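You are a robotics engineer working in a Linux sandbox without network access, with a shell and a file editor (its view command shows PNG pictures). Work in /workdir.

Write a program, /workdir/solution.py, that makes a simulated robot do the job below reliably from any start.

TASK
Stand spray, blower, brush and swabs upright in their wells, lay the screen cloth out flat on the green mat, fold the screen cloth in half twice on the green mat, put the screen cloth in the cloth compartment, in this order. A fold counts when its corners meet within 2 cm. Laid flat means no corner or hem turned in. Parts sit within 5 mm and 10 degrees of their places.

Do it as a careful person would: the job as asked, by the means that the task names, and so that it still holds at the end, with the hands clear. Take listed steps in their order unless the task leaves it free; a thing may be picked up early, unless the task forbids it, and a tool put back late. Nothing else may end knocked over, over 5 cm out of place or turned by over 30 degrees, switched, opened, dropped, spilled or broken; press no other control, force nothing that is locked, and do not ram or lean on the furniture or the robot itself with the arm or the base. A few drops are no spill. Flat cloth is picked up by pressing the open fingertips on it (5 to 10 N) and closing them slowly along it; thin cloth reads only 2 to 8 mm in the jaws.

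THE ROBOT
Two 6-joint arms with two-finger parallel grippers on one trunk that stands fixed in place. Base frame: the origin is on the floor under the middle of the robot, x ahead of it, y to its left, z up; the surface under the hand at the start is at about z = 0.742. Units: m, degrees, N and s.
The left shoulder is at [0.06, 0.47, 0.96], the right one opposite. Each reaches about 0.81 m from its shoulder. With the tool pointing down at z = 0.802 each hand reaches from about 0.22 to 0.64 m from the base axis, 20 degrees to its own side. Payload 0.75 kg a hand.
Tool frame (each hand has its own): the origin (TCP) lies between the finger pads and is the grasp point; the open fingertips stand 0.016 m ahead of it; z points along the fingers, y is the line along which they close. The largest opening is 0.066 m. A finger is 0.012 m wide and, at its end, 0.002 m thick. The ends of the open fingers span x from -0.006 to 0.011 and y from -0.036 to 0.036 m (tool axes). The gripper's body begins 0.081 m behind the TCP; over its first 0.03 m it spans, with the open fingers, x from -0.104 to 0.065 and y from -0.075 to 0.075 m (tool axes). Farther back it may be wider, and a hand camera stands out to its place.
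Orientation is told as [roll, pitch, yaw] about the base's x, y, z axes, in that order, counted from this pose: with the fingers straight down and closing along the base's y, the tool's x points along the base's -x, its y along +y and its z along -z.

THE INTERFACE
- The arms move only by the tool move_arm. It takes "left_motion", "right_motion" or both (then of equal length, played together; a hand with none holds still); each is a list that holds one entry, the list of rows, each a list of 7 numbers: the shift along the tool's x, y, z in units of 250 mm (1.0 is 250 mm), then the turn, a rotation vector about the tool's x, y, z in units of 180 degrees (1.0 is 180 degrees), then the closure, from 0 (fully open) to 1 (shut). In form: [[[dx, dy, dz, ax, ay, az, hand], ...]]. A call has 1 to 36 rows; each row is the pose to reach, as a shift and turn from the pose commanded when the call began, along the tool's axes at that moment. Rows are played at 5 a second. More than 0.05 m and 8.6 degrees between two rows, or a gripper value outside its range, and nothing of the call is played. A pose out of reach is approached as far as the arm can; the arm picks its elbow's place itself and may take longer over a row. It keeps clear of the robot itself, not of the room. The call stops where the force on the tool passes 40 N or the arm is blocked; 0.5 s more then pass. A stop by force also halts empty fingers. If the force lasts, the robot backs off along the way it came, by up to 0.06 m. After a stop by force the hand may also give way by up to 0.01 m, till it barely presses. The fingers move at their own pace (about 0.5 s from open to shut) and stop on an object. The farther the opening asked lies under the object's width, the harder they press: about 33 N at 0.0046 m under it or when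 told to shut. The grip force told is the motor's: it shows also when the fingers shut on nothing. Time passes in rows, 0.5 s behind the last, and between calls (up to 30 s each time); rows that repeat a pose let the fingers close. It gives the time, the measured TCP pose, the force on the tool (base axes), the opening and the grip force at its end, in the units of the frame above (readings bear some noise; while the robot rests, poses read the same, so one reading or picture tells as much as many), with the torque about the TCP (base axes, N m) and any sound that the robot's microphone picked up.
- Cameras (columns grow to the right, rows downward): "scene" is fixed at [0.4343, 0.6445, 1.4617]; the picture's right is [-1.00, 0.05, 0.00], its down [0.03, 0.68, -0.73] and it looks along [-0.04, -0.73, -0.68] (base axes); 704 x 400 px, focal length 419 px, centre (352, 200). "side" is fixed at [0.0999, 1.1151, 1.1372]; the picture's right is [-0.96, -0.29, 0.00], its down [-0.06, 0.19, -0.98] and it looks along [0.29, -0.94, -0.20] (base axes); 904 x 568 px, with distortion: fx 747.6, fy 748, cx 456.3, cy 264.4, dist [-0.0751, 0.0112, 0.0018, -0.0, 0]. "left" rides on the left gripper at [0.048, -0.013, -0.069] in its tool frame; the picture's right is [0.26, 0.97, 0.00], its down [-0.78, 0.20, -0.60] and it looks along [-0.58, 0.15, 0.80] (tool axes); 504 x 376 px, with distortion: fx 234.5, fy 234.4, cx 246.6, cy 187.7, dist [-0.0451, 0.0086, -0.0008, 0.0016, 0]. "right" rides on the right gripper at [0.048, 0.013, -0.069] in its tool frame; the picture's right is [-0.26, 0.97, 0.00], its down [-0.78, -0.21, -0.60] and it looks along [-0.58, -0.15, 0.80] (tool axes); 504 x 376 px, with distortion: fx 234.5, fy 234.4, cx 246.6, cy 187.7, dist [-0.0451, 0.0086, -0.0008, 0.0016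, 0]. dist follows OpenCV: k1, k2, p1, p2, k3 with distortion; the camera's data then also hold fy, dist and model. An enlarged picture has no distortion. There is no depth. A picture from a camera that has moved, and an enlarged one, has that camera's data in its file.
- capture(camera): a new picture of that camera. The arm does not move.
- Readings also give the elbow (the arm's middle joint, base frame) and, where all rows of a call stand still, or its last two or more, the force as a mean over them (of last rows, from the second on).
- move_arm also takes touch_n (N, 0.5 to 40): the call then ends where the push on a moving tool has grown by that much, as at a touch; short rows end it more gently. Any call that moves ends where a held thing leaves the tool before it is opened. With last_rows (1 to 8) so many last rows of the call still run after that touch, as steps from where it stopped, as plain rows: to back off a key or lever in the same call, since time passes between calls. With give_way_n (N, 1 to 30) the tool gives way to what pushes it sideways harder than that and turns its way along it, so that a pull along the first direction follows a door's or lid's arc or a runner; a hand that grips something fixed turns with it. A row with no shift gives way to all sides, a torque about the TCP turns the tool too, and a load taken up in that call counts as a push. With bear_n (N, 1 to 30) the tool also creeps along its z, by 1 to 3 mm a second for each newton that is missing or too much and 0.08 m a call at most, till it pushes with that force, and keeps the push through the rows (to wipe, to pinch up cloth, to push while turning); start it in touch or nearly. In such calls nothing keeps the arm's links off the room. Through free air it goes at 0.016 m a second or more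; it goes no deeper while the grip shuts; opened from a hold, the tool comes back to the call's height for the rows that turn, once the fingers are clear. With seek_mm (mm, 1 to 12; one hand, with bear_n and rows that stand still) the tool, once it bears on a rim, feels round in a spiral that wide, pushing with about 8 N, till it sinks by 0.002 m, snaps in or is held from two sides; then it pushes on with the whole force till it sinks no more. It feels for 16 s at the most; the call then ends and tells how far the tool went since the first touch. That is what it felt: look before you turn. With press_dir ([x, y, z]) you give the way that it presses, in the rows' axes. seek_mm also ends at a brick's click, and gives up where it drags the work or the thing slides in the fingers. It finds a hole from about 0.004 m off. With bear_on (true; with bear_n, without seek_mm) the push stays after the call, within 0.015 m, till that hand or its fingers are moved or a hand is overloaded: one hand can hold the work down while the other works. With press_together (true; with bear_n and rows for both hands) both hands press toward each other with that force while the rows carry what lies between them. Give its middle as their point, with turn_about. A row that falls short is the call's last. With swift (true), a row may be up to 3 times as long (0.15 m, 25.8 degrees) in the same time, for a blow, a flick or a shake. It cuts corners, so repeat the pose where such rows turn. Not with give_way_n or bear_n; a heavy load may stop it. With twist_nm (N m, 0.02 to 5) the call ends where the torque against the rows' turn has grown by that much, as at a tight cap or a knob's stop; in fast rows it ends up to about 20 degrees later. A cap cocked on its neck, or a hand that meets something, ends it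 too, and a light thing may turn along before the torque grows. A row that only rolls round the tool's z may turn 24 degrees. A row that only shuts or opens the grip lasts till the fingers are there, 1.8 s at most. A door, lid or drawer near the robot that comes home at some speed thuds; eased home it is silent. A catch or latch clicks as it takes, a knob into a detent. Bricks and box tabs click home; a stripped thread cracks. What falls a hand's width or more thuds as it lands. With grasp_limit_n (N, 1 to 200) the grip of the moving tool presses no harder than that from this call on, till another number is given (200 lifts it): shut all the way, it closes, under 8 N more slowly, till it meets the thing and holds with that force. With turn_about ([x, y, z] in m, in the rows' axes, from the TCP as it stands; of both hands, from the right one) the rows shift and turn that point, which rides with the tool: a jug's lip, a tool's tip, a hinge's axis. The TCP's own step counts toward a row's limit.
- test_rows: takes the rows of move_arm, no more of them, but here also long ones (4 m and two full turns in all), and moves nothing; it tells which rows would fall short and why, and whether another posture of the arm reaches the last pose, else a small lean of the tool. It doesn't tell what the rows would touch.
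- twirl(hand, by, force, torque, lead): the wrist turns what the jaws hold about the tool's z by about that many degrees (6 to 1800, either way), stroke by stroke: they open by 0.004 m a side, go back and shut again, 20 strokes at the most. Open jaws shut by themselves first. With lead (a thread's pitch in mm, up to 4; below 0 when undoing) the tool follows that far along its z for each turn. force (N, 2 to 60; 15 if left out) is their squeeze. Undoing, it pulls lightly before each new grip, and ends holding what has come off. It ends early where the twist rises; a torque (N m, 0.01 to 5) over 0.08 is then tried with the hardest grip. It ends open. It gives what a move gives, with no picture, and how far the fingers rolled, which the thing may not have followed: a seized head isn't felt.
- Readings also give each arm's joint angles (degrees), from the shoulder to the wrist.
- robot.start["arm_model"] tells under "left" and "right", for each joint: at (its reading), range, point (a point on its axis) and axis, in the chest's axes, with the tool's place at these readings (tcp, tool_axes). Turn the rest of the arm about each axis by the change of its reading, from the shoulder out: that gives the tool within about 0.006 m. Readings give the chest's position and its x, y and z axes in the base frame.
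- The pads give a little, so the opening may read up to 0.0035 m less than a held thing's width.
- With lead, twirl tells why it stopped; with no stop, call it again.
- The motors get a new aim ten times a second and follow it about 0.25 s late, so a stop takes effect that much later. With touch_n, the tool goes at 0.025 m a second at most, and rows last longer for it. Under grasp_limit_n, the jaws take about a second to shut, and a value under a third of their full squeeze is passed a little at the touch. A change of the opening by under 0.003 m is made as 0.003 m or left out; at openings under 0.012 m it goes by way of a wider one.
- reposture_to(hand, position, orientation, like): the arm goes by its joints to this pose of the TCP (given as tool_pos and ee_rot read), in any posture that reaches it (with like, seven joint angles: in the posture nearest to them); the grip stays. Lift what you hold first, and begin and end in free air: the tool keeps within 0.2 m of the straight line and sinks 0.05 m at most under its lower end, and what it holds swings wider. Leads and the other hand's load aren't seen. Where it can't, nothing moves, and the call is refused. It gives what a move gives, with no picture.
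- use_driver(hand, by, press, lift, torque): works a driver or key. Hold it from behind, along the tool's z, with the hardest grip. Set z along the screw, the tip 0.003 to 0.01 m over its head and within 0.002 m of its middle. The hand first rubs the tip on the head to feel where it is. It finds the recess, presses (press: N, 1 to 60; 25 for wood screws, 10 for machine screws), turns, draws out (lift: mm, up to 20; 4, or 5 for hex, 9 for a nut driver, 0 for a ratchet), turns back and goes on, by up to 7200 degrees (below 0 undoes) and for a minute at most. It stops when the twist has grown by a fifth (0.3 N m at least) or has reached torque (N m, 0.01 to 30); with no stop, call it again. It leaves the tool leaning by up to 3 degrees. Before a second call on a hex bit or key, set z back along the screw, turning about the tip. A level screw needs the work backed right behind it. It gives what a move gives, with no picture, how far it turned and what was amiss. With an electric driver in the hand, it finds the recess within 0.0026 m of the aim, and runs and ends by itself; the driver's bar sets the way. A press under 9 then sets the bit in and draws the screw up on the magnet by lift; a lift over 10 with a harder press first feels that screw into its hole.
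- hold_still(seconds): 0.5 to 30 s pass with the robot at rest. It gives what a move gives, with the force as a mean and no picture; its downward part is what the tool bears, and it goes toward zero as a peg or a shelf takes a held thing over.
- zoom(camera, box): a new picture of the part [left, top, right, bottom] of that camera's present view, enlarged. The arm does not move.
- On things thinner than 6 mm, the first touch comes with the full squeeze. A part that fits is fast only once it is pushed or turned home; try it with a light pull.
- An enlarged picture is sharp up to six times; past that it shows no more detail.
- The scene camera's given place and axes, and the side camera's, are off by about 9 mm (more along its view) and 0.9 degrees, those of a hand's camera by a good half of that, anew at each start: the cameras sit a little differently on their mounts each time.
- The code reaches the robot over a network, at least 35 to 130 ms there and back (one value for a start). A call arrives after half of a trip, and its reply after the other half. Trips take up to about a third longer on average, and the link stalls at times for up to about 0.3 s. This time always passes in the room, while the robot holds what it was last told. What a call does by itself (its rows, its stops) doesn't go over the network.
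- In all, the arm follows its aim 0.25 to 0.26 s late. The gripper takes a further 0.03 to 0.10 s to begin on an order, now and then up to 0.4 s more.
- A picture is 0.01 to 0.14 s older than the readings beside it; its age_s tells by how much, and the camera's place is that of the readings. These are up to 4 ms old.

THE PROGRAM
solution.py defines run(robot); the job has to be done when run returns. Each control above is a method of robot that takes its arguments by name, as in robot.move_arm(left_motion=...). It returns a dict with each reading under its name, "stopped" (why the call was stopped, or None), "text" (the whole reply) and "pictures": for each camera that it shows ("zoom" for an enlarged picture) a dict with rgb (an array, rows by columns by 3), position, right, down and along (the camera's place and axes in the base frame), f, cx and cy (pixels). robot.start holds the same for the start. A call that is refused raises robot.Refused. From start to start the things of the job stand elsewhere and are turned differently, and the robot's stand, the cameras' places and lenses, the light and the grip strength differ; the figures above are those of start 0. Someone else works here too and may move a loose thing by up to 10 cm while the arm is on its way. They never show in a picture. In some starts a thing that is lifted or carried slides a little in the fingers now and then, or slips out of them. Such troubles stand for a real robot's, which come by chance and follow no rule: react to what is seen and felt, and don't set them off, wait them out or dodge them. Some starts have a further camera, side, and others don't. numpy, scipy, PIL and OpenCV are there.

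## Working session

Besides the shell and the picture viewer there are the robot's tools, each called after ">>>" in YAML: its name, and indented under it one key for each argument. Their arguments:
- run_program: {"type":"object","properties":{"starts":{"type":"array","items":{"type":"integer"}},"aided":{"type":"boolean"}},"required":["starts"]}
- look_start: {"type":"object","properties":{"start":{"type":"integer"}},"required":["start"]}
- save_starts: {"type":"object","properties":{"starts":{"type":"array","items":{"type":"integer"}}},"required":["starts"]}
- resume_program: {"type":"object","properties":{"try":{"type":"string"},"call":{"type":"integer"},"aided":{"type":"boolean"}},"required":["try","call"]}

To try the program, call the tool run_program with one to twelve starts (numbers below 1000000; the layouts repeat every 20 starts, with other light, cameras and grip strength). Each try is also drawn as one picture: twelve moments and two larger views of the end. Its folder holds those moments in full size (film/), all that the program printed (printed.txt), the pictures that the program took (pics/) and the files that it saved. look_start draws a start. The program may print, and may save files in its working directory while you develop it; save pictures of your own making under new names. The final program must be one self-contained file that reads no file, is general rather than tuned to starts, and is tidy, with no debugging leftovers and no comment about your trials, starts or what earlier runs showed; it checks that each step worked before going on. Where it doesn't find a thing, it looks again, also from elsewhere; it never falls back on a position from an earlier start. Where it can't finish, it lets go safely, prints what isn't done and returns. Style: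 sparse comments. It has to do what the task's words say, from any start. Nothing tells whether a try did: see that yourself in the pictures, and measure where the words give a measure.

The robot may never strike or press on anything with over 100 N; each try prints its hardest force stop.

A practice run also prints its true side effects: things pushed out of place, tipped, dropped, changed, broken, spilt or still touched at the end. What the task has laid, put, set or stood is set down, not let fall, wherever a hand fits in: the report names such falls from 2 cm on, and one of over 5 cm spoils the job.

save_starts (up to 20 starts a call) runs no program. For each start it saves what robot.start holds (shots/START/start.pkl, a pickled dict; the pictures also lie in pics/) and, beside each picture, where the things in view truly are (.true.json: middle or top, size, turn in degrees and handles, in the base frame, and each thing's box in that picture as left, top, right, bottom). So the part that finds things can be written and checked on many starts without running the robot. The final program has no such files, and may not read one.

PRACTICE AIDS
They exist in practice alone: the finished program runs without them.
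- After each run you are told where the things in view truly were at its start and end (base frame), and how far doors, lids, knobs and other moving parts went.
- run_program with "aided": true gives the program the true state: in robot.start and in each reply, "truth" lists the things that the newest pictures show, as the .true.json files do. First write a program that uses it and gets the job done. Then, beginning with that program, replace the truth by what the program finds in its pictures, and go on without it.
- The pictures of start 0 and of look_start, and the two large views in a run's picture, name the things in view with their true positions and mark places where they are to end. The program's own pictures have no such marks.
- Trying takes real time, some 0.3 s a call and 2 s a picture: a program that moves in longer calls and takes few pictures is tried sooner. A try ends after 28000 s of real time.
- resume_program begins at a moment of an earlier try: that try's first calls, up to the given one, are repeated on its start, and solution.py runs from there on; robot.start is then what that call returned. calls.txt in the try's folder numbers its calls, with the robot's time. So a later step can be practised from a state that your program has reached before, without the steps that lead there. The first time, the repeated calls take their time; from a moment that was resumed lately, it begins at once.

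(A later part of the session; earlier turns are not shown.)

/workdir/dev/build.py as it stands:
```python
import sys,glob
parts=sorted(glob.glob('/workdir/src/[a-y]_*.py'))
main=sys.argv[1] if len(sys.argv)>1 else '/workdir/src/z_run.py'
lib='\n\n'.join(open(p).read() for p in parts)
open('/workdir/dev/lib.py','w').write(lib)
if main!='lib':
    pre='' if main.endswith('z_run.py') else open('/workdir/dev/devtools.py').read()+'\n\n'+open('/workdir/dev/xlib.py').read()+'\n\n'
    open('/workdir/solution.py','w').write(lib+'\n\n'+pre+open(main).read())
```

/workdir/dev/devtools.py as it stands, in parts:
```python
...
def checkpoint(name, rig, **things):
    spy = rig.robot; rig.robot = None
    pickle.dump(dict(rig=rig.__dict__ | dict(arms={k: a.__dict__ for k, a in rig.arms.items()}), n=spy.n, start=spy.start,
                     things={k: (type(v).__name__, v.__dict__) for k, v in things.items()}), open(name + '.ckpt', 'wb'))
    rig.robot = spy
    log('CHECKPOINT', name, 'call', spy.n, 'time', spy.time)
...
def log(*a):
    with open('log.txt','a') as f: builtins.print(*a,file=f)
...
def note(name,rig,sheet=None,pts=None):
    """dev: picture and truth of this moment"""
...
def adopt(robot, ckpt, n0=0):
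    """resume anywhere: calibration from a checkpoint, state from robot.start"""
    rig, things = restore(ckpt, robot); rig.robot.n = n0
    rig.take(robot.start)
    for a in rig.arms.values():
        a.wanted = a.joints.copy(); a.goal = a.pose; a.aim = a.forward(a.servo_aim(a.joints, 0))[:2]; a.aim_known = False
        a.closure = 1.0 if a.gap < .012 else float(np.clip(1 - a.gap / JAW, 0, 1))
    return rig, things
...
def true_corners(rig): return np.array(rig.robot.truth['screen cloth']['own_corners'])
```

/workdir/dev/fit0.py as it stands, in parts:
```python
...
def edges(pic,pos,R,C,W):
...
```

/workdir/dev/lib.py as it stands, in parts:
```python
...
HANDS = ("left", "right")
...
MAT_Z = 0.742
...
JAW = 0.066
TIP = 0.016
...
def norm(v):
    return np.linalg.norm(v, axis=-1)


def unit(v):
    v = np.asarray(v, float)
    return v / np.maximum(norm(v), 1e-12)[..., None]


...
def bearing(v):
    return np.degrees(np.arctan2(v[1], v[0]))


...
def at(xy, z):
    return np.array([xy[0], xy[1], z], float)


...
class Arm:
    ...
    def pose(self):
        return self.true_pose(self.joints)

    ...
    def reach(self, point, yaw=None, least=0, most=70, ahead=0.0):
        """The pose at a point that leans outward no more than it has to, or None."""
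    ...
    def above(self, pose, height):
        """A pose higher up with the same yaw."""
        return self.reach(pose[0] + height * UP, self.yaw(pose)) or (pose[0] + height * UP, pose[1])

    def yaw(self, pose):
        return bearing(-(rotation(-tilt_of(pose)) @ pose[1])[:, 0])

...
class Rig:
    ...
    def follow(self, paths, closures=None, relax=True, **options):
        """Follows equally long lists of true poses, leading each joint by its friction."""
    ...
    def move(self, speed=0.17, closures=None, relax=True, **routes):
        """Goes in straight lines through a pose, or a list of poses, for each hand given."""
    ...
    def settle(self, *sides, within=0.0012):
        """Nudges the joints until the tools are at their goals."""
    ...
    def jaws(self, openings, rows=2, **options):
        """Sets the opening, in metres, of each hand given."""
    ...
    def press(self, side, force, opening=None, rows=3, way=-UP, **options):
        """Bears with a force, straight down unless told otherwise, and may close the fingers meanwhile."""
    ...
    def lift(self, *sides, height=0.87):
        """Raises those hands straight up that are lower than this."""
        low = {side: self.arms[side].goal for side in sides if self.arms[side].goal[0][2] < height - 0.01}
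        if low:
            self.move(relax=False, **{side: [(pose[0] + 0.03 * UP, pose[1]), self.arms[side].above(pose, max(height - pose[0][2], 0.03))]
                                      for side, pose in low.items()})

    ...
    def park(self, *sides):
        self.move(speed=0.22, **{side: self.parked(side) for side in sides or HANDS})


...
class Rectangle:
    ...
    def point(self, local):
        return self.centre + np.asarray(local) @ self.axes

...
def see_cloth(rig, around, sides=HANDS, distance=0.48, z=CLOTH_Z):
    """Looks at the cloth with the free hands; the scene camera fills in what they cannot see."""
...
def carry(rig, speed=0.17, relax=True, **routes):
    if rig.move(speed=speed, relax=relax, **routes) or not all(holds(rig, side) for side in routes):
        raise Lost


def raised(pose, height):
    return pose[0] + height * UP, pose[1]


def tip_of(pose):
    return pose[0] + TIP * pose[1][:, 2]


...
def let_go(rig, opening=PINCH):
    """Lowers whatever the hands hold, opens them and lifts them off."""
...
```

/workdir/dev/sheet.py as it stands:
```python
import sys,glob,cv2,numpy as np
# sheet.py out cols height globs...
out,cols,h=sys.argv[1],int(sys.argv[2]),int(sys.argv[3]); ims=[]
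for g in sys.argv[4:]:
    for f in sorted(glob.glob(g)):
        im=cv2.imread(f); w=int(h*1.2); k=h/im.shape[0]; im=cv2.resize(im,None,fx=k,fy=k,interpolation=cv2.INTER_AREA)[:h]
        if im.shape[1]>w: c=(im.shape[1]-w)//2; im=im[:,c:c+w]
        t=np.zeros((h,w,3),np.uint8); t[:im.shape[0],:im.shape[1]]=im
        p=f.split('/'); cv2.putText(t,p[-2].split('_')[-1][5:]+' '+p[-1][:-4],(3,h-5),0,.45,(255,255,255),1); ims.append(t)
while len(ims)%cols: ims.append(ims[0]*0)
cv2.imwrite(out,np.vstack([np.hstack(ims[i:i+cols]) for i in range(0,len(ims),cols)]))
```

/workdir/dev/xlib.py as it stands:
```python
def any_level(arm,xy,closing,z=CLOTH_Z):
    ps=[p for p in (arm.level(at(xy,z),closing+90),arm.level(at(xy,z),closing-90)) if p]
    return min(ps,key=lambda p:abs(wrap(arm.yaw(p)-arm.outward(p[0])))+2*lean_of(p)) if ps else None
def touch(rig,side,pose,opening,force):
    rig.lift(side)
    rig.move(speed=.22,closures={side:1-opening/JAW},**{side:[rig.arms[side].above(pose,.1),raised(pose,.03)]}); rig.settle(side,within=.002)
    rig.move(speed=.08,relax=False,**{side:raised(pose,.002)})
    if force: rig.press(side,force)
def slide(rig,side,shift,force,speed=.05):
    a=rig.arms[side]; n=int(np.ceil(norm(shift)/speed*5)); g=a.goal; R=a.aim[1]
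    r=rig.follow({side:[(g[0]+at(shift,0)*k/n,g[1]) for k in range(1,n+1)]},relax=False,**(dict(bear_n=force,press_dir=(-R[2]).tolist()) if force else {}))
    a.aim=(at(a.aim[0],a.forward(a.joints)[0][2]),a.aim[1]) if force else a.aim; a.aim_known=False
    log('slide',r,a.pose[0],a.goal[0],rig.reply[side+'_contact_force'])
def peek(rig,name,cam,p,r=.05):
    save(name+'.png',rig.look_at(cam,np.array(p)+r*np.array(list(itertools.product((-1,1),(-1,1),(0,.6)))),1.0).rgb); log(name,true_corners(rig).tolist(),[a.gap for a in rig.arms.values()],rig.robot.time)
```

```bash
cd /workdir && cat runs/015*/log.txt | cut -c1-200; python3 dev/sheet.py tmp/m1.png 4 320 'runs/015_start1/e*.png' 'runs/015_start1/f?.png' 'runs/015_start1/n*.png'
```

```text
e0_a [[0.302, 0.017, 0.743], [0.519, -0.017, 0.743], [0.576, -0.26, 0.743], [0.334, -0.271, 0.743]] [0.04, 0.0504] 291.0
   [158] move_arm stopped: stopped in row 6 (right hand): the held thing left the tool; the commanded pose is now the measured one
stopped in row 6 (right hand): the held thing left the tool; the commanded pose is now the measured one
e0_b [[0.293, 0.005, 0.747], [0.52, -0.017, 0.743], [0.574, -0.253, 0.743], [0.355, -0.276, 0.743]] [0.04, 0.0126] 293.5
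e0_c [[0.294, -0.006, 0.753], [0.534, -0.029, 0.743], [0.574, -0.254, 0.805], [0.372, -0.28, 0.743]] [0.04, 0.0022] 295.5
e0_d [[0.294, -0.006, 0.752], [0.534, -0.029, 0.743], [0.594, -0.255, 0.743], [0.372, -0.28, 0.743]] [0.04, 0.0302] 301.4
e1_a [[0.294, -0.006, 0.752], [0.534, -0.029, 0.743], [0.599, -0.255, 0.744], [0.372, -0.28, 0.743]] [0.04, 0.05] 312.4
None
e1_b [[0.299, -0.013, 0.755], [0.537, -0.029, 0.743], [0.585, -0.231, 0.759], [0.377, -0.283, 0.743]] [0.04, 0.004] 320.0
e1_c [[0.302, -0.014, 0.756], [0.541, -0.034, 0.743], [0.587, -0.238, 0.811], [0.384, -0.287, 0.743]] [0.04, 0.0018] 321.9
e1_d [[0.302, -0.014, 0.755], [0.541, -0.034, 0.743], [0.608, -0.264, 0.743], [0.386, -0.288, 0.743]] [0.04, 0.0299] 332.5
e2_a [[0.302, -0.014, 0.755], [0.541, -0.034, 0.743], [0.61, -0.263, 0.743], [0.386, -0.288, 0.743]] [0.04, 0.0403] 344.8
   [193] move_arm stopped: stopped in row 6 (right hand): the held thing left the tool; the commanded pose is now the measured one
stopped in row 6 (right hand): the held thing left the tool; the commanded pose is now the measured one
e2_b [[0.302, -0.014, 0.755], [0.542, -0.034, 0.743], [0.617, -0.267, 0.743], [0.388, -0.288, 0.743]] [0.04, 0.009] 347.1
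e2_c [[0.313, -0.021, 0.758], [0.556, -0.041, 0.743], [0.62, -0.265, 0.809], [0.405, -0.292, 0.743]] [0.04, 0.0018] 349.1
e2_d [[0.313, -0.021, 0.758], [0.556, -0.041, 0.743], [0.631, -0.256, 0.749], [0.405, -0.292, 0.743]] [0.04, 0.0299] 354.9
   [205] move_arm stopped: stopped in row 5 (right hand): the held thing left the tool; the commanded pose is now the measured one
f0 [[0.336, -0.014, 0.76], [0.559, -0.042, 0.743], [0.639, -0.237, 0.743], [0.405, -0.292, 0.743]] [0.04, 0.0] 366.1
f1 [[0.336, -0.014, 0.76], [0.559, -0.042, 0.743], [0.639, -0.237, 0.743], [0.405, -0.292, 0.743]] [0.04, 0.0] 370.1
f2 [[0.336, -0.014, 0.76], [0.559, -0.042, 0.743], [0.639, -0.237, 0.743], [0.405, -0.292, 0.743]] [0.04, 0.0] 373.1
n01_end c 219 t 384.0 w 121 [[0.337, -0.015, 0.76], [0.559, -0.042, 0.743], [0.639, -0.238, 0.743], [0.405, -0.292, 0.743]] 0.81 [0.0659, 0.0659] ('area 0.810', [0.267, 0.304])
```

View /workdir/tmp/m1.png

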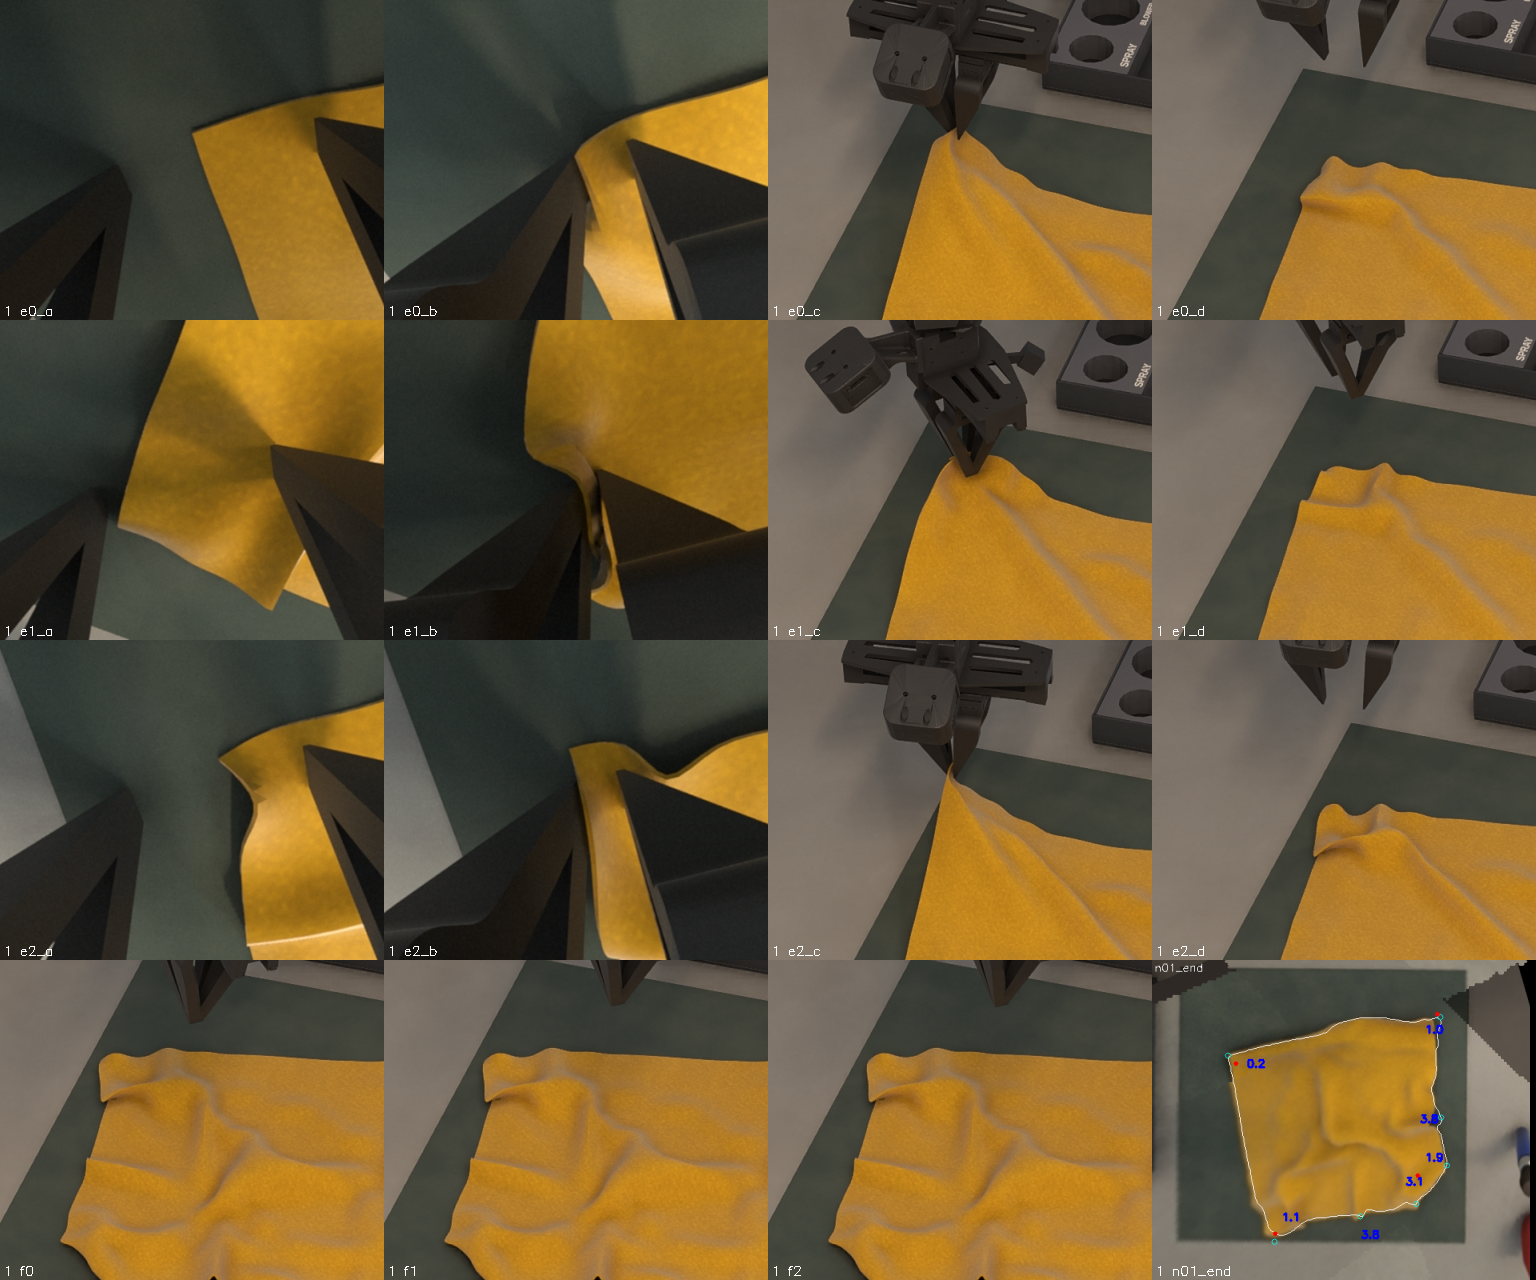

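```bash
cd /workdir && cat >> dev/xlib.py <<'E'
def shut(rig,side,force=7,rows=6):
    for k in range(3):
        if not rig.press(side,force,0.0,rows=rows if k==0 else 2): break
    log('shut',side,rig.arms[side].gap)
def shake(rig,bases,vec,n=3):
    rig.follow({s:[(b[0]+np.array(vec)*k,b[1]) for k in (1,-1)*n+(0,0)] for s,b in bases.items()},swift=True)
E
cat > dev/x8.py <<'E'
def run(robot):
  try:
    rig,th=adopt(robot,'/workdir/runs/011_start1/cal.ckpt',142); mat=th['mat']; L,R=rig.arms['left'],rig.arms['right']
    let_go(rig); rig.park('left')
    c=true_corners(rig); spot=np.array([.45,.008]); pose=any_level(R,spot,90) or any_level(R,spot,120)
    touch(rig,'right',pose,.05,7); shut(rig,'right'); up=R.reach(at(spot+[0,-.06],.97),R.yaw(pose)); rig.move(right=up); spot=up[0][:2]; peek(rig,'f0','scene',at(spot,.85),.12)
    shake(rig,{'right':up},[.04,0,0]); peek(rig,'f1','scene',at(spot,.85),.12)
    shake(rig,{'right':up},[0,.04,0]); peek(rig,'f2','scene',at(spot,.85),.12)
    shake(rig,{'right':up},[0,0,.06]); peek(rig,'f3','scene',at(spot,.85),.12)
    rig.move(left=L.reach(np.array([.4,.12,.9]),-50,least=45) or L.reach(np.array([.4,.12,.9]),-50,least=25)); c=true_corners(rig); peek(rig,'f4','left',c[1],.06)
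  except Exception: log(traceback.format_exc())
E
python3 dev/build.py dev/x8.py
```

```text
(no output)
```

>>> resume_program:
  try: "runs/011_start1"
  call: 142
  aided: true

```text
start 1: the program ran to its end; ended at 311 s after 22 calls; force stops 0; side effects: care cloth is still touched; picture: runs/016_start1/film.png
truly, at the start (base frame, m): spray bottle middle [0.466, 0.31, 0.799], turned -100.0 degrees; air blower middle [0.622, 0.128, 0.802], turned -150.0 degrees; dust brush middle [0.497, 0.107, 0.795], turned -90.0 degrees; swab tube middle [0.604, 0.2, 0.784], turned 38.0 degrees; screen cloth middle [0.379, 0.17, 0.76], its own corners [[0.34, 0.275, 0.741], [0.375, 0.176, 0.741], [0.485, 0.111, 0.741], [0.295, 0.144, 0.741]], 23% lying open; green mat top [0.46, -0.17, 0.742], turned 90.0 degrees; cloth compartment top [0.386, -0.505, 0.744], turned -90.0 degrees; video plug middle [0.51, 0.621, 0.746], turned -90.0 degrees; sound plug middle [0.513, 0.554, 0.745], turned -90.0 degrees; sound lead middle [0.376, 0.525, 0.743]; sound plug middle [0.513, 0.496, 0.745], turned -90.0 degrees; network plug middle [0.512, 0.429, 0.747], turned -90.0 degrees; network lead middle [0.376, 0.4, 0.743]
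truly, at the end (base frame, m): spray bottle middle [0.466, 0.31, 0.799], turned -100.0 degrees; air blower middle [0.622, 0.128, 0.802], turned -150.0 degrees; dust brush middle [0.497, 0.107, 0.795], turned -90.0 degrees; swab tube middle [0.604, 0.2, 0.784], turned 38.0 degrees; screen cloth middle [0.438, -0.065, 0.863], its own corners [[0.504, -0.022, 0.89], [0.474, -0.054, 0.94], [0.536, -0.074, 0.743], [0.361, -0.13, 0.743]], 25% lying open; green mat top [0.46, -0.17, 0.742], turned 90.0 degrees; cloth compartment top [0.386, -0.505, 0.744], turned -90.0 degrees; network plug middle [0.512, 0.371, 0.747], turned -90.0 degrees; network lead middle [0.376, 0.4, 0.743]; network plug middle [0.512, 0.429, 0.747], turned -90.0 degrees; sound plug middle [0.513, 0.496, 0.745], turned -90.0 degrees; sound lead middle [0.376, 0.525, 0.743]
```

```bash
cd /workdir && cat runs/016*/log.txt | cut -c1-200; python3 dev/sheet.py tmp/m1.png 3 400 'runs/016_start1/f?.png'
```

```text
shut right 0.0022
f0 [[0.481, 0.005, 0.838], [0.469, -0.043, 0.891], [0.573, -0.154, 0.743], [0.338, -0.197, 0.743]] [0.04, 0.0022] 294.6
f1 [[0.499, -0.02, 0.841], [0.469, -0.054, 0.894], [0.553, -0.112, 0.743], [0.343, -0.176, 0.744]] [0.04, 0.0022] 298.6
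f2 [[0.495, -0.001, 0.841], [0.469, -0.043, 0.894], [0.553, -0.112, 0.743], [0.344, -0.17, 0.744]] [0.04, 0.0022] 304.2
   [161] move_arm note: right hand out of reach, approached as far as the arm can: row 3 (row 3: the arm is stretched; short by 0.005 m and 0.0 degrees)
f3 [[0.503, -0.018, 0.891], [0.474, -0.054, 0.941], [0.536, -0.074, 0.743], [0.361, -0.13, 0.743]] [0.04, 0.0022] 306.6
f4 [[0.504, -0.022, 0.89], [0.474, -0.054, 0.94], [0.536, -0.074, 0.743], [0.361, -0.13, 0.743]] [0.04, 0.0022] 310.7
```

View /workdir/tmp/m1.png

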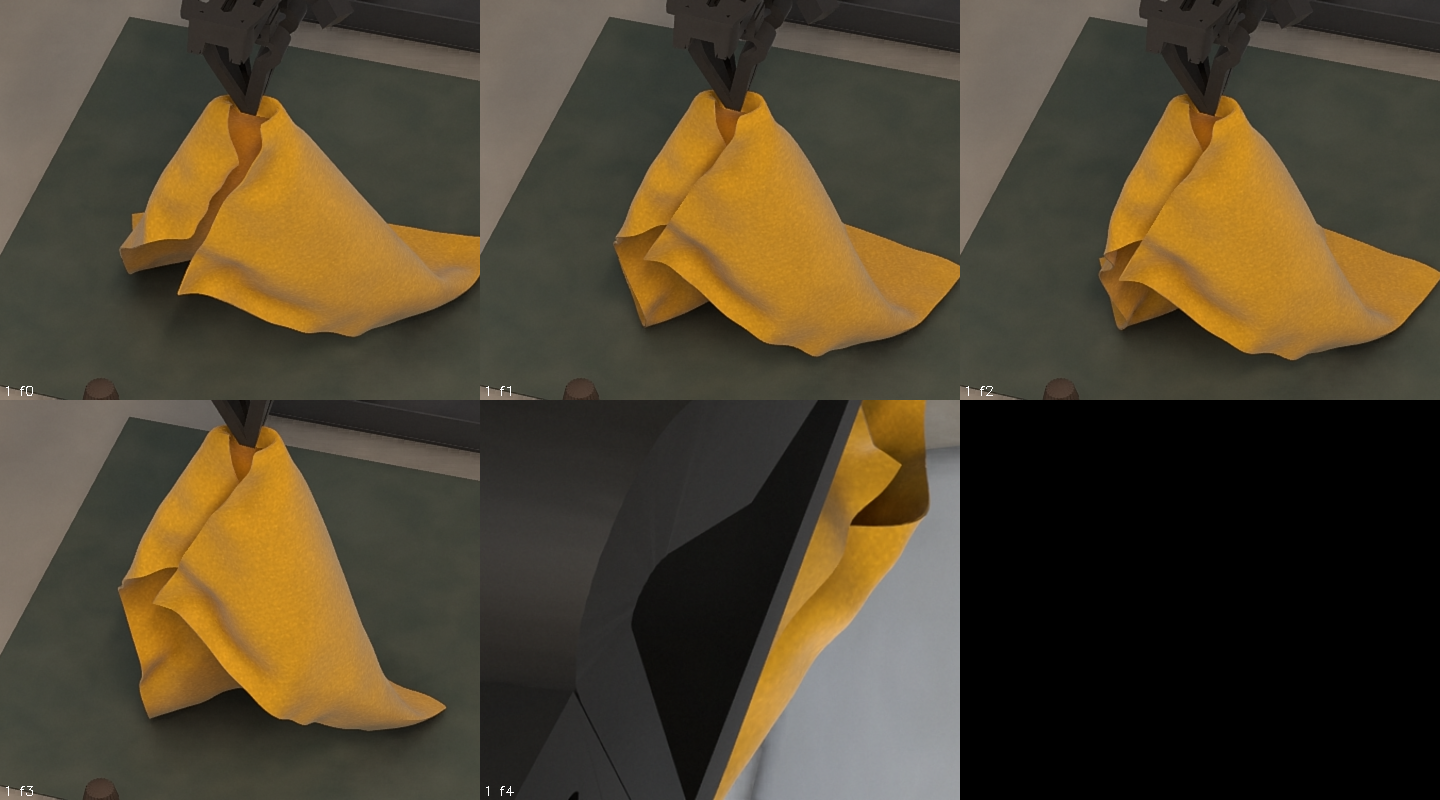

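```bash
cd /workdir && cat > dev/x8.py <<'E'
def run(robot):
  try:
    rig,th=adopt(robot,'/workdir/runs/011_start1/cal.ckpt',142); mat=th['mat']; L,R=rig.arms['left'],rig.arms['right']
    let_go(rig); rig.park('left')
    c=true_corners(rig); spot=c[3,:2]+[-.012,.012]
    touch(rig,'right',any_level(R,spot,0),.004,4); peek(rig,'g0','right',at(spot,.745),.03); slide(rig,'right',np.array([.03,0]),4,.03); rig.lift('right',height=.92); peek(rig,'g1','right',at(spot,.745),.05)
    rig.park('right')
    c=true_corners(rig); spot=c[1,:2]+[.008,.008]
    touch(rig,'left',any_level(L,spot,45),.004,4); peek(rig,'g2','left',at(spot,.745),.03); slide(rig,'left',np.array([-.025,-.025]),4,.03);  peek(rig,'g3','left',at(spot,.745),.04); rig.lift('left',height=.92); peek(rig,'g4','left',at(spot,.745),.06)
    note('end',rig,see_cloth(rig,mat.point([-.02,.0])))
  except Exception: log(traceback.format_exc())
E
python3 dev/build.py dev/x8.py
```

```text
(no output)
```

>>> resume_program:
  try: "runs/011_start1"
  call: 142
  aided: true

```text
start 1: the program ran to its end; ended at 308 s after 29 calls; force stops 0; side effects: none; picture: runs/017_start1/film.png
truly, at the start (base frame, m): spray bottle middle [0.466, 0.31, 0.799], turned -100.0 degrees; air blower middle [0.622, 0.128, 0.802], turned -150.0 degrees; dust brush middle [0.497, 0.107, 0.795], turned -90.0 degrees; swab tube middle [0.604, 0.2, 0.784], turned 38.0 degrees; screen cloth middle [0.379, 0.17, 0.76], its own corners [[0.34, 0.275, 0.741], [0.375, 0.176, 0.741], [0.485, 0.111, 0.741], [0.295, 0.144, 0.741]], 23% lying open; green mat top [0.46, -0.17, 0.742], turned 90.0 degrees; cloth compartment top [0.386, -0.505, 0.744], turned -90.0 degrees; video plug middle [0.51, 0.621, 0.746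], turned -90.0 degrees; sound plug middle [0.513, 0.554, 0.745], turned -90.0 degrees; sound lead middle [0.376, 0.525, 0.743]; sound plug middle [0.513, 0.496, 0.745], turned -90.0 degrees; network plug middle [0.512, 0.429, 0.747], turned -90.0 degrees; network lead middle [0.376, 0.4, 0.743]
truly, at the end (base frame, m): spray bottle middle [0.466, 0.31, 0.799], turned -100.0 degrees; air blower middle [0.622, 0.128, 0.802], turned -150.0 degrees; dust brush middle [0.497, 0.107, 0.795], turned -90.0 degrees; swab tube middle [0.604, 0.2, 0.784], turned 38.0 degrees; screen cloth middle [0.426, -0.122, 0.746], its own corners [[0.302, 0.017, 0.743], [0.512, -0.021, 0.743], [0.575, -0.26, 0.743], [0.365, -0.268, 0.744]], 82% lying open; green mat top [0.46, -0.17, 0.742], turned 90.0 degrees; cloth compartment top [0.386, -0.505, 0.744], turned -90.0 degrees
```

```bash
cd /workdir && cat runs/017*/log.txt | cut -c1-200; python3 dev/sheet.py tmp/m1.png 3 330 'runs/017_start1/g?.png' 'runs/017_start1/n*.png'
```

```text
g0 [[0.302, 0.017, 0.743], [0.519, -0.017, 0.743], [0.575, -0.26, 0.743], [0.337, -0.271, 0.743]] [0.04, 0.0043] 282.6
slide None [ 0.349 -0.258  0.758] [ 0.35  -0.26   0.758] [-13.4, -6.6, 9.8]
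g1 [[0.302, 0.017, 0.743], [0.519, -0.017, 0.743], [0.575, -0.26, 0.743], [0.365, -0.268, 0.744]] [0.04, 0.0043] 286.1
g2 [[0.302, 0.017, 0.743], [0.516, -0.017, 0.743], [0.575, -0.26, 0.743], [0.365, -0.268, 0.744]] [0.004, 0.0043] 299.5
slide None [ 0.507 -0.03   0.757] [ 0.499 -0.031  0.758] [-15.1, 21.7, 9.0]
g3 [[0.302, 0.017, 0.743], [0.511, -0.027, 0.743], [0.575, -0.26, 0.743], [0.365, -0.268, 0.744]] [0.004, 0.0043] 301.5
g4 [[0.302, 0.017, 0.743], [0.512, -0.021, 0.743], [0.575, -0.26, 0.743], [0.365, -0.268, 0.744]] [0.004, 0.0043] 303.5
n01_end c 171 t 307.6 w 53 [[0.302, 0.017, 0.743], [0.512, -0.021, 0.743], [0.575, -0.26, 0.743], [0.365, -0.268, 0.744]] 0.82 [0.0659, 0.0659] ('area 0.831', [0.255, 0.301])
```

View /workdir/tmp/m1.png

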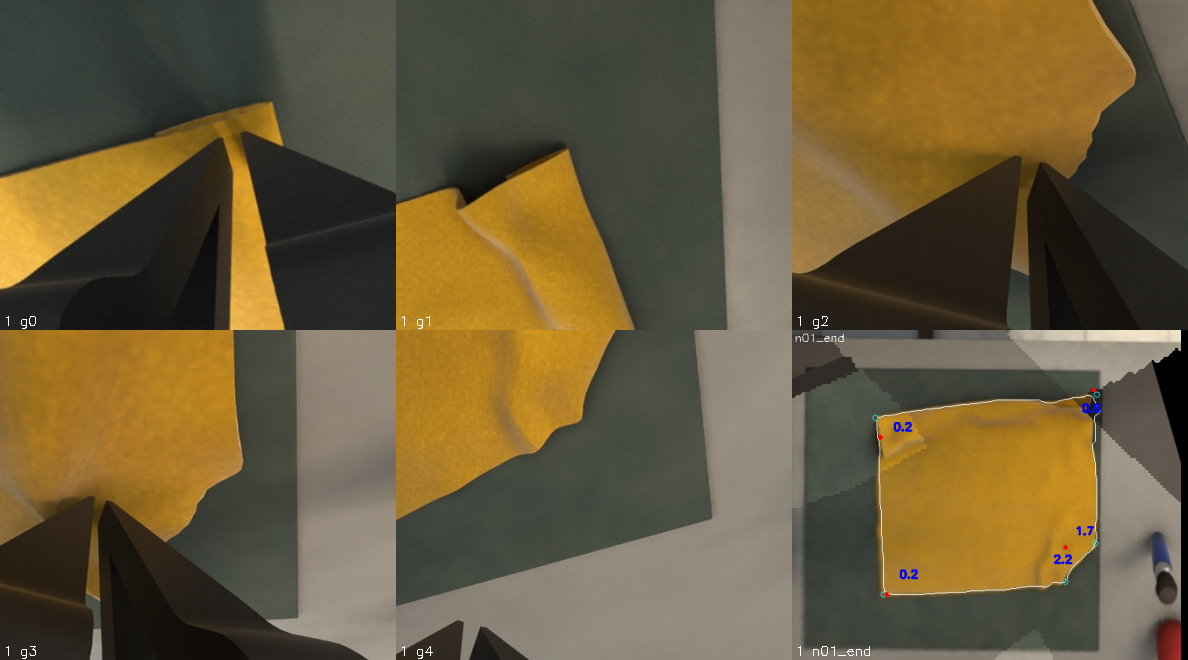

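```bash
cd /workdir
cat >> dev/xlib.py <<'E'
def edge_spot(v,toward,inner,opening,s=.012):
    i=int(np.argmax(np.array(v.edges)@unit(toward))); n=v.normals[i]
    return v.point+n*(inner-opening/2)+v.edges[i]*s, bearing(n)
def pinch2(rig,poses,opening,force=7):
    rig.move(speed=0.22, closures=dict.fromkeys(poses, 1 - opening / JAW),
             **{side: [rig.arms[side].above(pose, 0.12), raised(pose, 0.03)] for side, pose in poses.items()})
    rig.settle(*poses, within=0.0015)
    rig.move(speed=0.08, relax=False, **{side: raised(pose, 0.002) for side, pose in poses.items()})
    for side in poses: rig.press(side, force, bear_on=True)
    for side in poses: shut(rig,side,force)
def forces(rig,tag): log(tag,[(rig.reply[s+'_contact_force'],rig.arms[s].pose[0].round(3).tolist(),rig.arms[s].gap) for s in HANDS],rig.robot.time)
E
cat > dev/x9.py <<'E'
def run(robot):
  try:
    rig,th=adopt(robot,'/workdir/runs/011_start17/cal.ckpt',125); mat=th['mat']; L,R=rig.arms['left'],rig.arms['right']
    let_go(rig)
    for k,(inner,zrel,fwd) in enumerate([(.025,.006,0),(.025,.025,0),(.025,.006,.03)]):
        sheet=see_cloth(rig,mat.point([-.02,.04])); note('look',rig,sheet)
        pair=[min(sheet.vertices,key=lambda v:v.point@[1,-sg]+.03*v.flaw) for sg in (1,-1)]
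        sp={s:edge_spot(v,w.point-v.point,inner,.05) for s,v,w in zip(HANDS,pair,pair[::-1])}
        poses={s:any_level(rig.arms[s],*sp[s]) for s in HANDS}
        yaw={s:rig.arms[s].yaw(poses[s]) for s in HANDS}; yaw={s:90*np.sign(y) for s,y in yaw.items()}
        pinch2(rig,poses,.05); forces(rig,'pinched')
        half=min(.125,norm(sp['left'][0]-sp['right'][0])/2); yc=-.1; ys={'left':yc+half,'right':yc-half}
        key=lambda x,z:{s:a.reach(np.array([x,ys[s],z]),yaw[s],ahead=TIP) for s,a in rig.arms.items()}
        carry(rig,**{s:[raised(poses[s],.06),key(.36,1.05)[s]] for s in HANDS})
        box=np.array([[x,y,z] for x in (.32,.4) for y in (-.28,.08) for z in (.74,1.08)])
        forces(rig,'up'); rig.press('right',2,rows=15,way=np.array([0,-1.,0])); forces(rig,'stretch'); note('taut',rig,pts=box)
        half=(tip_of(L.pose)[1]-tip_of(R.pose)[1])/2-.001; ys={'left':yc+half,'right':yc-half}
        carry(rig,**key(.235,1.035))
        carry(rig,speed=.14,**{s:[key(.30,1.005)[s],key(.54,.79)[s],key(.575,MAT_Z+zrel)[s]] for s in HANDS}); forces(rig,'laid'); note('laid',rig)
        rig.jaws(dict.fromkeys(HANDS,.03),3)
        if fwd: rig.move(speed=.08,**key(.575+fwd,MAT_Z+.004))
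        rig.lift(*HANDS)
    note('end',rig,see_cloth(rig,mat.point([-.02,.04]))); checkpoint('end',rig,mat=mat)
  except Exception: log(traceback.format_exc())
E
python3 dev/build.py dev/x9.py
```

```text
(no output)
```

>>> resume_program:
  try: "runs/011_start17"
  call: 125
  aided: true

```text
start 17: the program ran to its end; ended at 375 s after 73 calls; force stops 0; side effects: none; picture: runs/018_start17/film.png
truly, at the start (base frame, m): spray bottle middle [0.646, 0.205, 0.799], turned -66.0 degrees; air blower middle [0.552, 0.247, 0.802], turned -117.0 degrees; dust brush middle [0.5, 0.131, 0.795], turned -88.0 degrees; swab tube middle [0.588, 0.377, 0.784], turned 38.0 degrees; screen cloth middle [0.372, 0.136, 0.764], its own corners [[0.331, 0.237, 0.741], [0.36, 0.126, 0.741], [0.465, 0.096, 0.748], [0.306, 0.131, 0.741]], 18% lying open; green mat top [0.46, -0.12, 0.742], turned 90.0 degrees; cloth compartment top [0.386, -0.455, 0.744], turned -90.0 degrees; sound lead middle [0.376, 0.575, 0.743]; video plug middle [0.51, 0.671, 0.746], turned -90.0 degrees; sound plug middle [0.513, 0.604, 0.745], turned -90.0 degrees; sound plug middle [0.513, 0.546, 0.745], turned -90.0 degrees; network lead middle [0.376, 0.45, 0.743]; network plug middle [0.512, 0.479, 0.747], turned -90.0 degrees; network plug middle [0.512, 0.421, 0.747], turned -90.0 degrees
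truly, at the end (base frame, m): spray bottle middle [0.646, 0.205, 0.799], turned -66.0 degrees; air blower middle [0.552, 0.247, 0.802], turned -117.0 degrees; dust brush middle [0.5, 0.131, 0.795], turned -88.0 degrees; swab tube middle [0.588, 0.377, 0.784], turned 38.0 degrees; screen cloth middle [0.455, -0.088, 0.744], its own corners [[0.574, -0.258, 0.749], [0.29, -0.203, 0.743], [0.339, 0.084, 0.744], [0.613, 0.019, 0.752]], 99% lying open; green mat top [0.46, -0.12, 0.742], turned 90.0 degrees; cloth compartment top [0.386, -0.455, 0.744], turned -90.0 degrees
```

```bash
cd /workdir && cat runs/018*/log.txt | cut -c1-200; python3 dev/sheet.py tmp/m1.png 4 340 'runs/018*/n*.png'
```

```text
n01_look c 133 t 242.2 w 11 [[0.334, -0.233, 0.743], [0.572, -0.186, 0.743], [0.583, 0.016, 0.747], [0.33, 0.043, 0.749]] 0.71 [0.066, 0.066] ('area 0.691', [0.289, 0.272])
shut left 0.0079
shut right 0.0085
pinched [([-3.7, 7.8, 11.9], [0.33, 0.038, 0.758], 0.0079), ([-0.5, -0.9, 11.7], [0.333, -0.216, 0.758], 0.0085)] 263.2
up [([-11.5, 17.2, -12.1], [0.357, 0.029, 1.063], 0.0011), ([2.1, 0.6, -0.1], [0.361, -0.223, 1.065], 0.0019)] 266.7
stretch [([-7.2, 11.8, -7.7], [0.357, 0.029, 1.064], 0.0011), ([13.6, 12.5, 6.8], [0.362, -0.24, 1.061], 0.0019)] 270.3
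n02_taut c 144 t 270.3 w 60 [[0.363, -0.261, 1.035], [0.338, -0.248, 0.771], [0.359, 0.029, 0.77], [0.356, 0.02, 1.056]] 0.1 [0.0011, 0.0019] 
laid [([-19.4, 16.4, 1.6], [0.57, 0.035, 0.765], 0.0009), ([-18.7, -9.1, 0.5], [0.576, -0.232, 0.768], 0.0018)] 278.7
n03_laid c 149 t 278.7 w 79 [[0.564, -0.249, 0.744], [0.305, -0.261, 0.743], [0.294, 0.033, 0.743], [0.572, 0.024, 0.759]] 0.93 [0.0009, 0.0018] 
n04_look c 155 t 284.5 w 87 [[0.576, -0.25, 0.758], [0.304, -0.261, 0.743], [0.294, 0.033, 0.743], [0.584, 0.028, 0.753]] 0.95 [0.0658, 0.0655] ('area 0.970', [0.294, 0.295])
shut left 0.0083
shut right 0.0076
pinched [([-0.4, 1.8, 11.8], [0.298, 0.025, 0.758], 0.0083), ([0.9, -2.9, 11.5], [0.309, -0.244, 0.758], 0.0076)] 308.1
up [([-7.2, 11.9, -10.0], [0.359, 0.028, 1.061], 0.0009), ([1.2, 1.4, -0.3], [0.36, -0.225, 1.064], 0.0018)] 311.6
stretch [([-5.3, 8.1, -6.6], [0.359, 0.028, 1.062], 0.0009), ([11.7, 9.9, 3.9], [0.362, -0.24, 1.06], 0.0018)] 315.2
n05_taut c 165 t 315.2 w 140 [[0.381, -0.269, 0.786], [0.359, -0.246, 1.044], [0.357, 0.018, 1.06], [0.359, 0.016, 0.767]] 0.11 [0.0009, 0.0018] 
laid [([-16.1, 13.4, -1.3], [0.571, 0.037, 0.781], 0.0009), ([-6.9, -3.2, -0.6], [0.575, -0.233, 0.785], 0.0018)] 323.6
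n06_laid c 170 t 323.6 w 158 [[0.307, -0.27, 0.743], [0.571, -0.239, 0.768], [0.572, 0.026, 0.777], [0.297, 0.023, 0.743]] 0.95 [0.0009, 0.0018] 
n07_look c 176 t 329.2 w 164 [[0.307, -0.27, 0.743], [0.589, -0.244, 0.751], [0.588, 0.035, 0.744], [0.297, 0.023, 0.743]] 0.98 [0.066, 0.0658] ('area 1.002', [0.297, 0.298])
shut left 0.007
shut right 0.0084
pinched [([-1.1, 6.3, 11.5], [0.305, 0.019, 0.758], 0.0067), ([-0.1, -1.1, 14.2], [0.31, -0.256, 0.759], 0.0084)] 351.7
up [([-2.3, 3.6, -4.0], [0.358, 0.027, 1.062], 0.0018), ([0.8, -0.2, -1.0], [0.36, -0.227, 1.064], 0.0015)] 355.1
stretch [([-1.9, 4.3, -4.9], [0.358, 0.027, 1.063], 0.0018), ([13.5, 11.8, 7.8], [0.362, -0.242, 1.059], 0.0016)] 358.8
n08_taut c 186 t 358.8 w 215 [[0.36, -0.252, 1.044], [0.373, -0.212, 0.76], [0.351, 0.07, 0.782], [0.356, 0.017, 1.049]] 0.13 [0.0018, 0.0016] 
laid [([-16.7, 13.5, -0.1], [0.57, 0.036, 0.762], 0.0018), ([6.6, 2.6, 1.1], [0.576, -0.233, 0.769], 0.0016)] 367.2
n09_laid c 191 t 367.2 w 233 [[0.573, -0.243, 0.753], [0.289, -0.217, 0.743], [0.313, 0.073, 0.743], [0.573, 0.022, 0.752]] 0.95 [0.0018, 0.0016] 
n10_end c 198 t 375.1 w 245 [[0.574, -0.258, 0.749], [0.29, -0.203, 0.743], [0.339, 0.084, 0.744], [0.613, 0.019, 0.752]] 0.99 [0.0655, 0.066] ('area 1.004', [0.296, 0.296])
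CHECKPOINT end call 198 time 375.1
```

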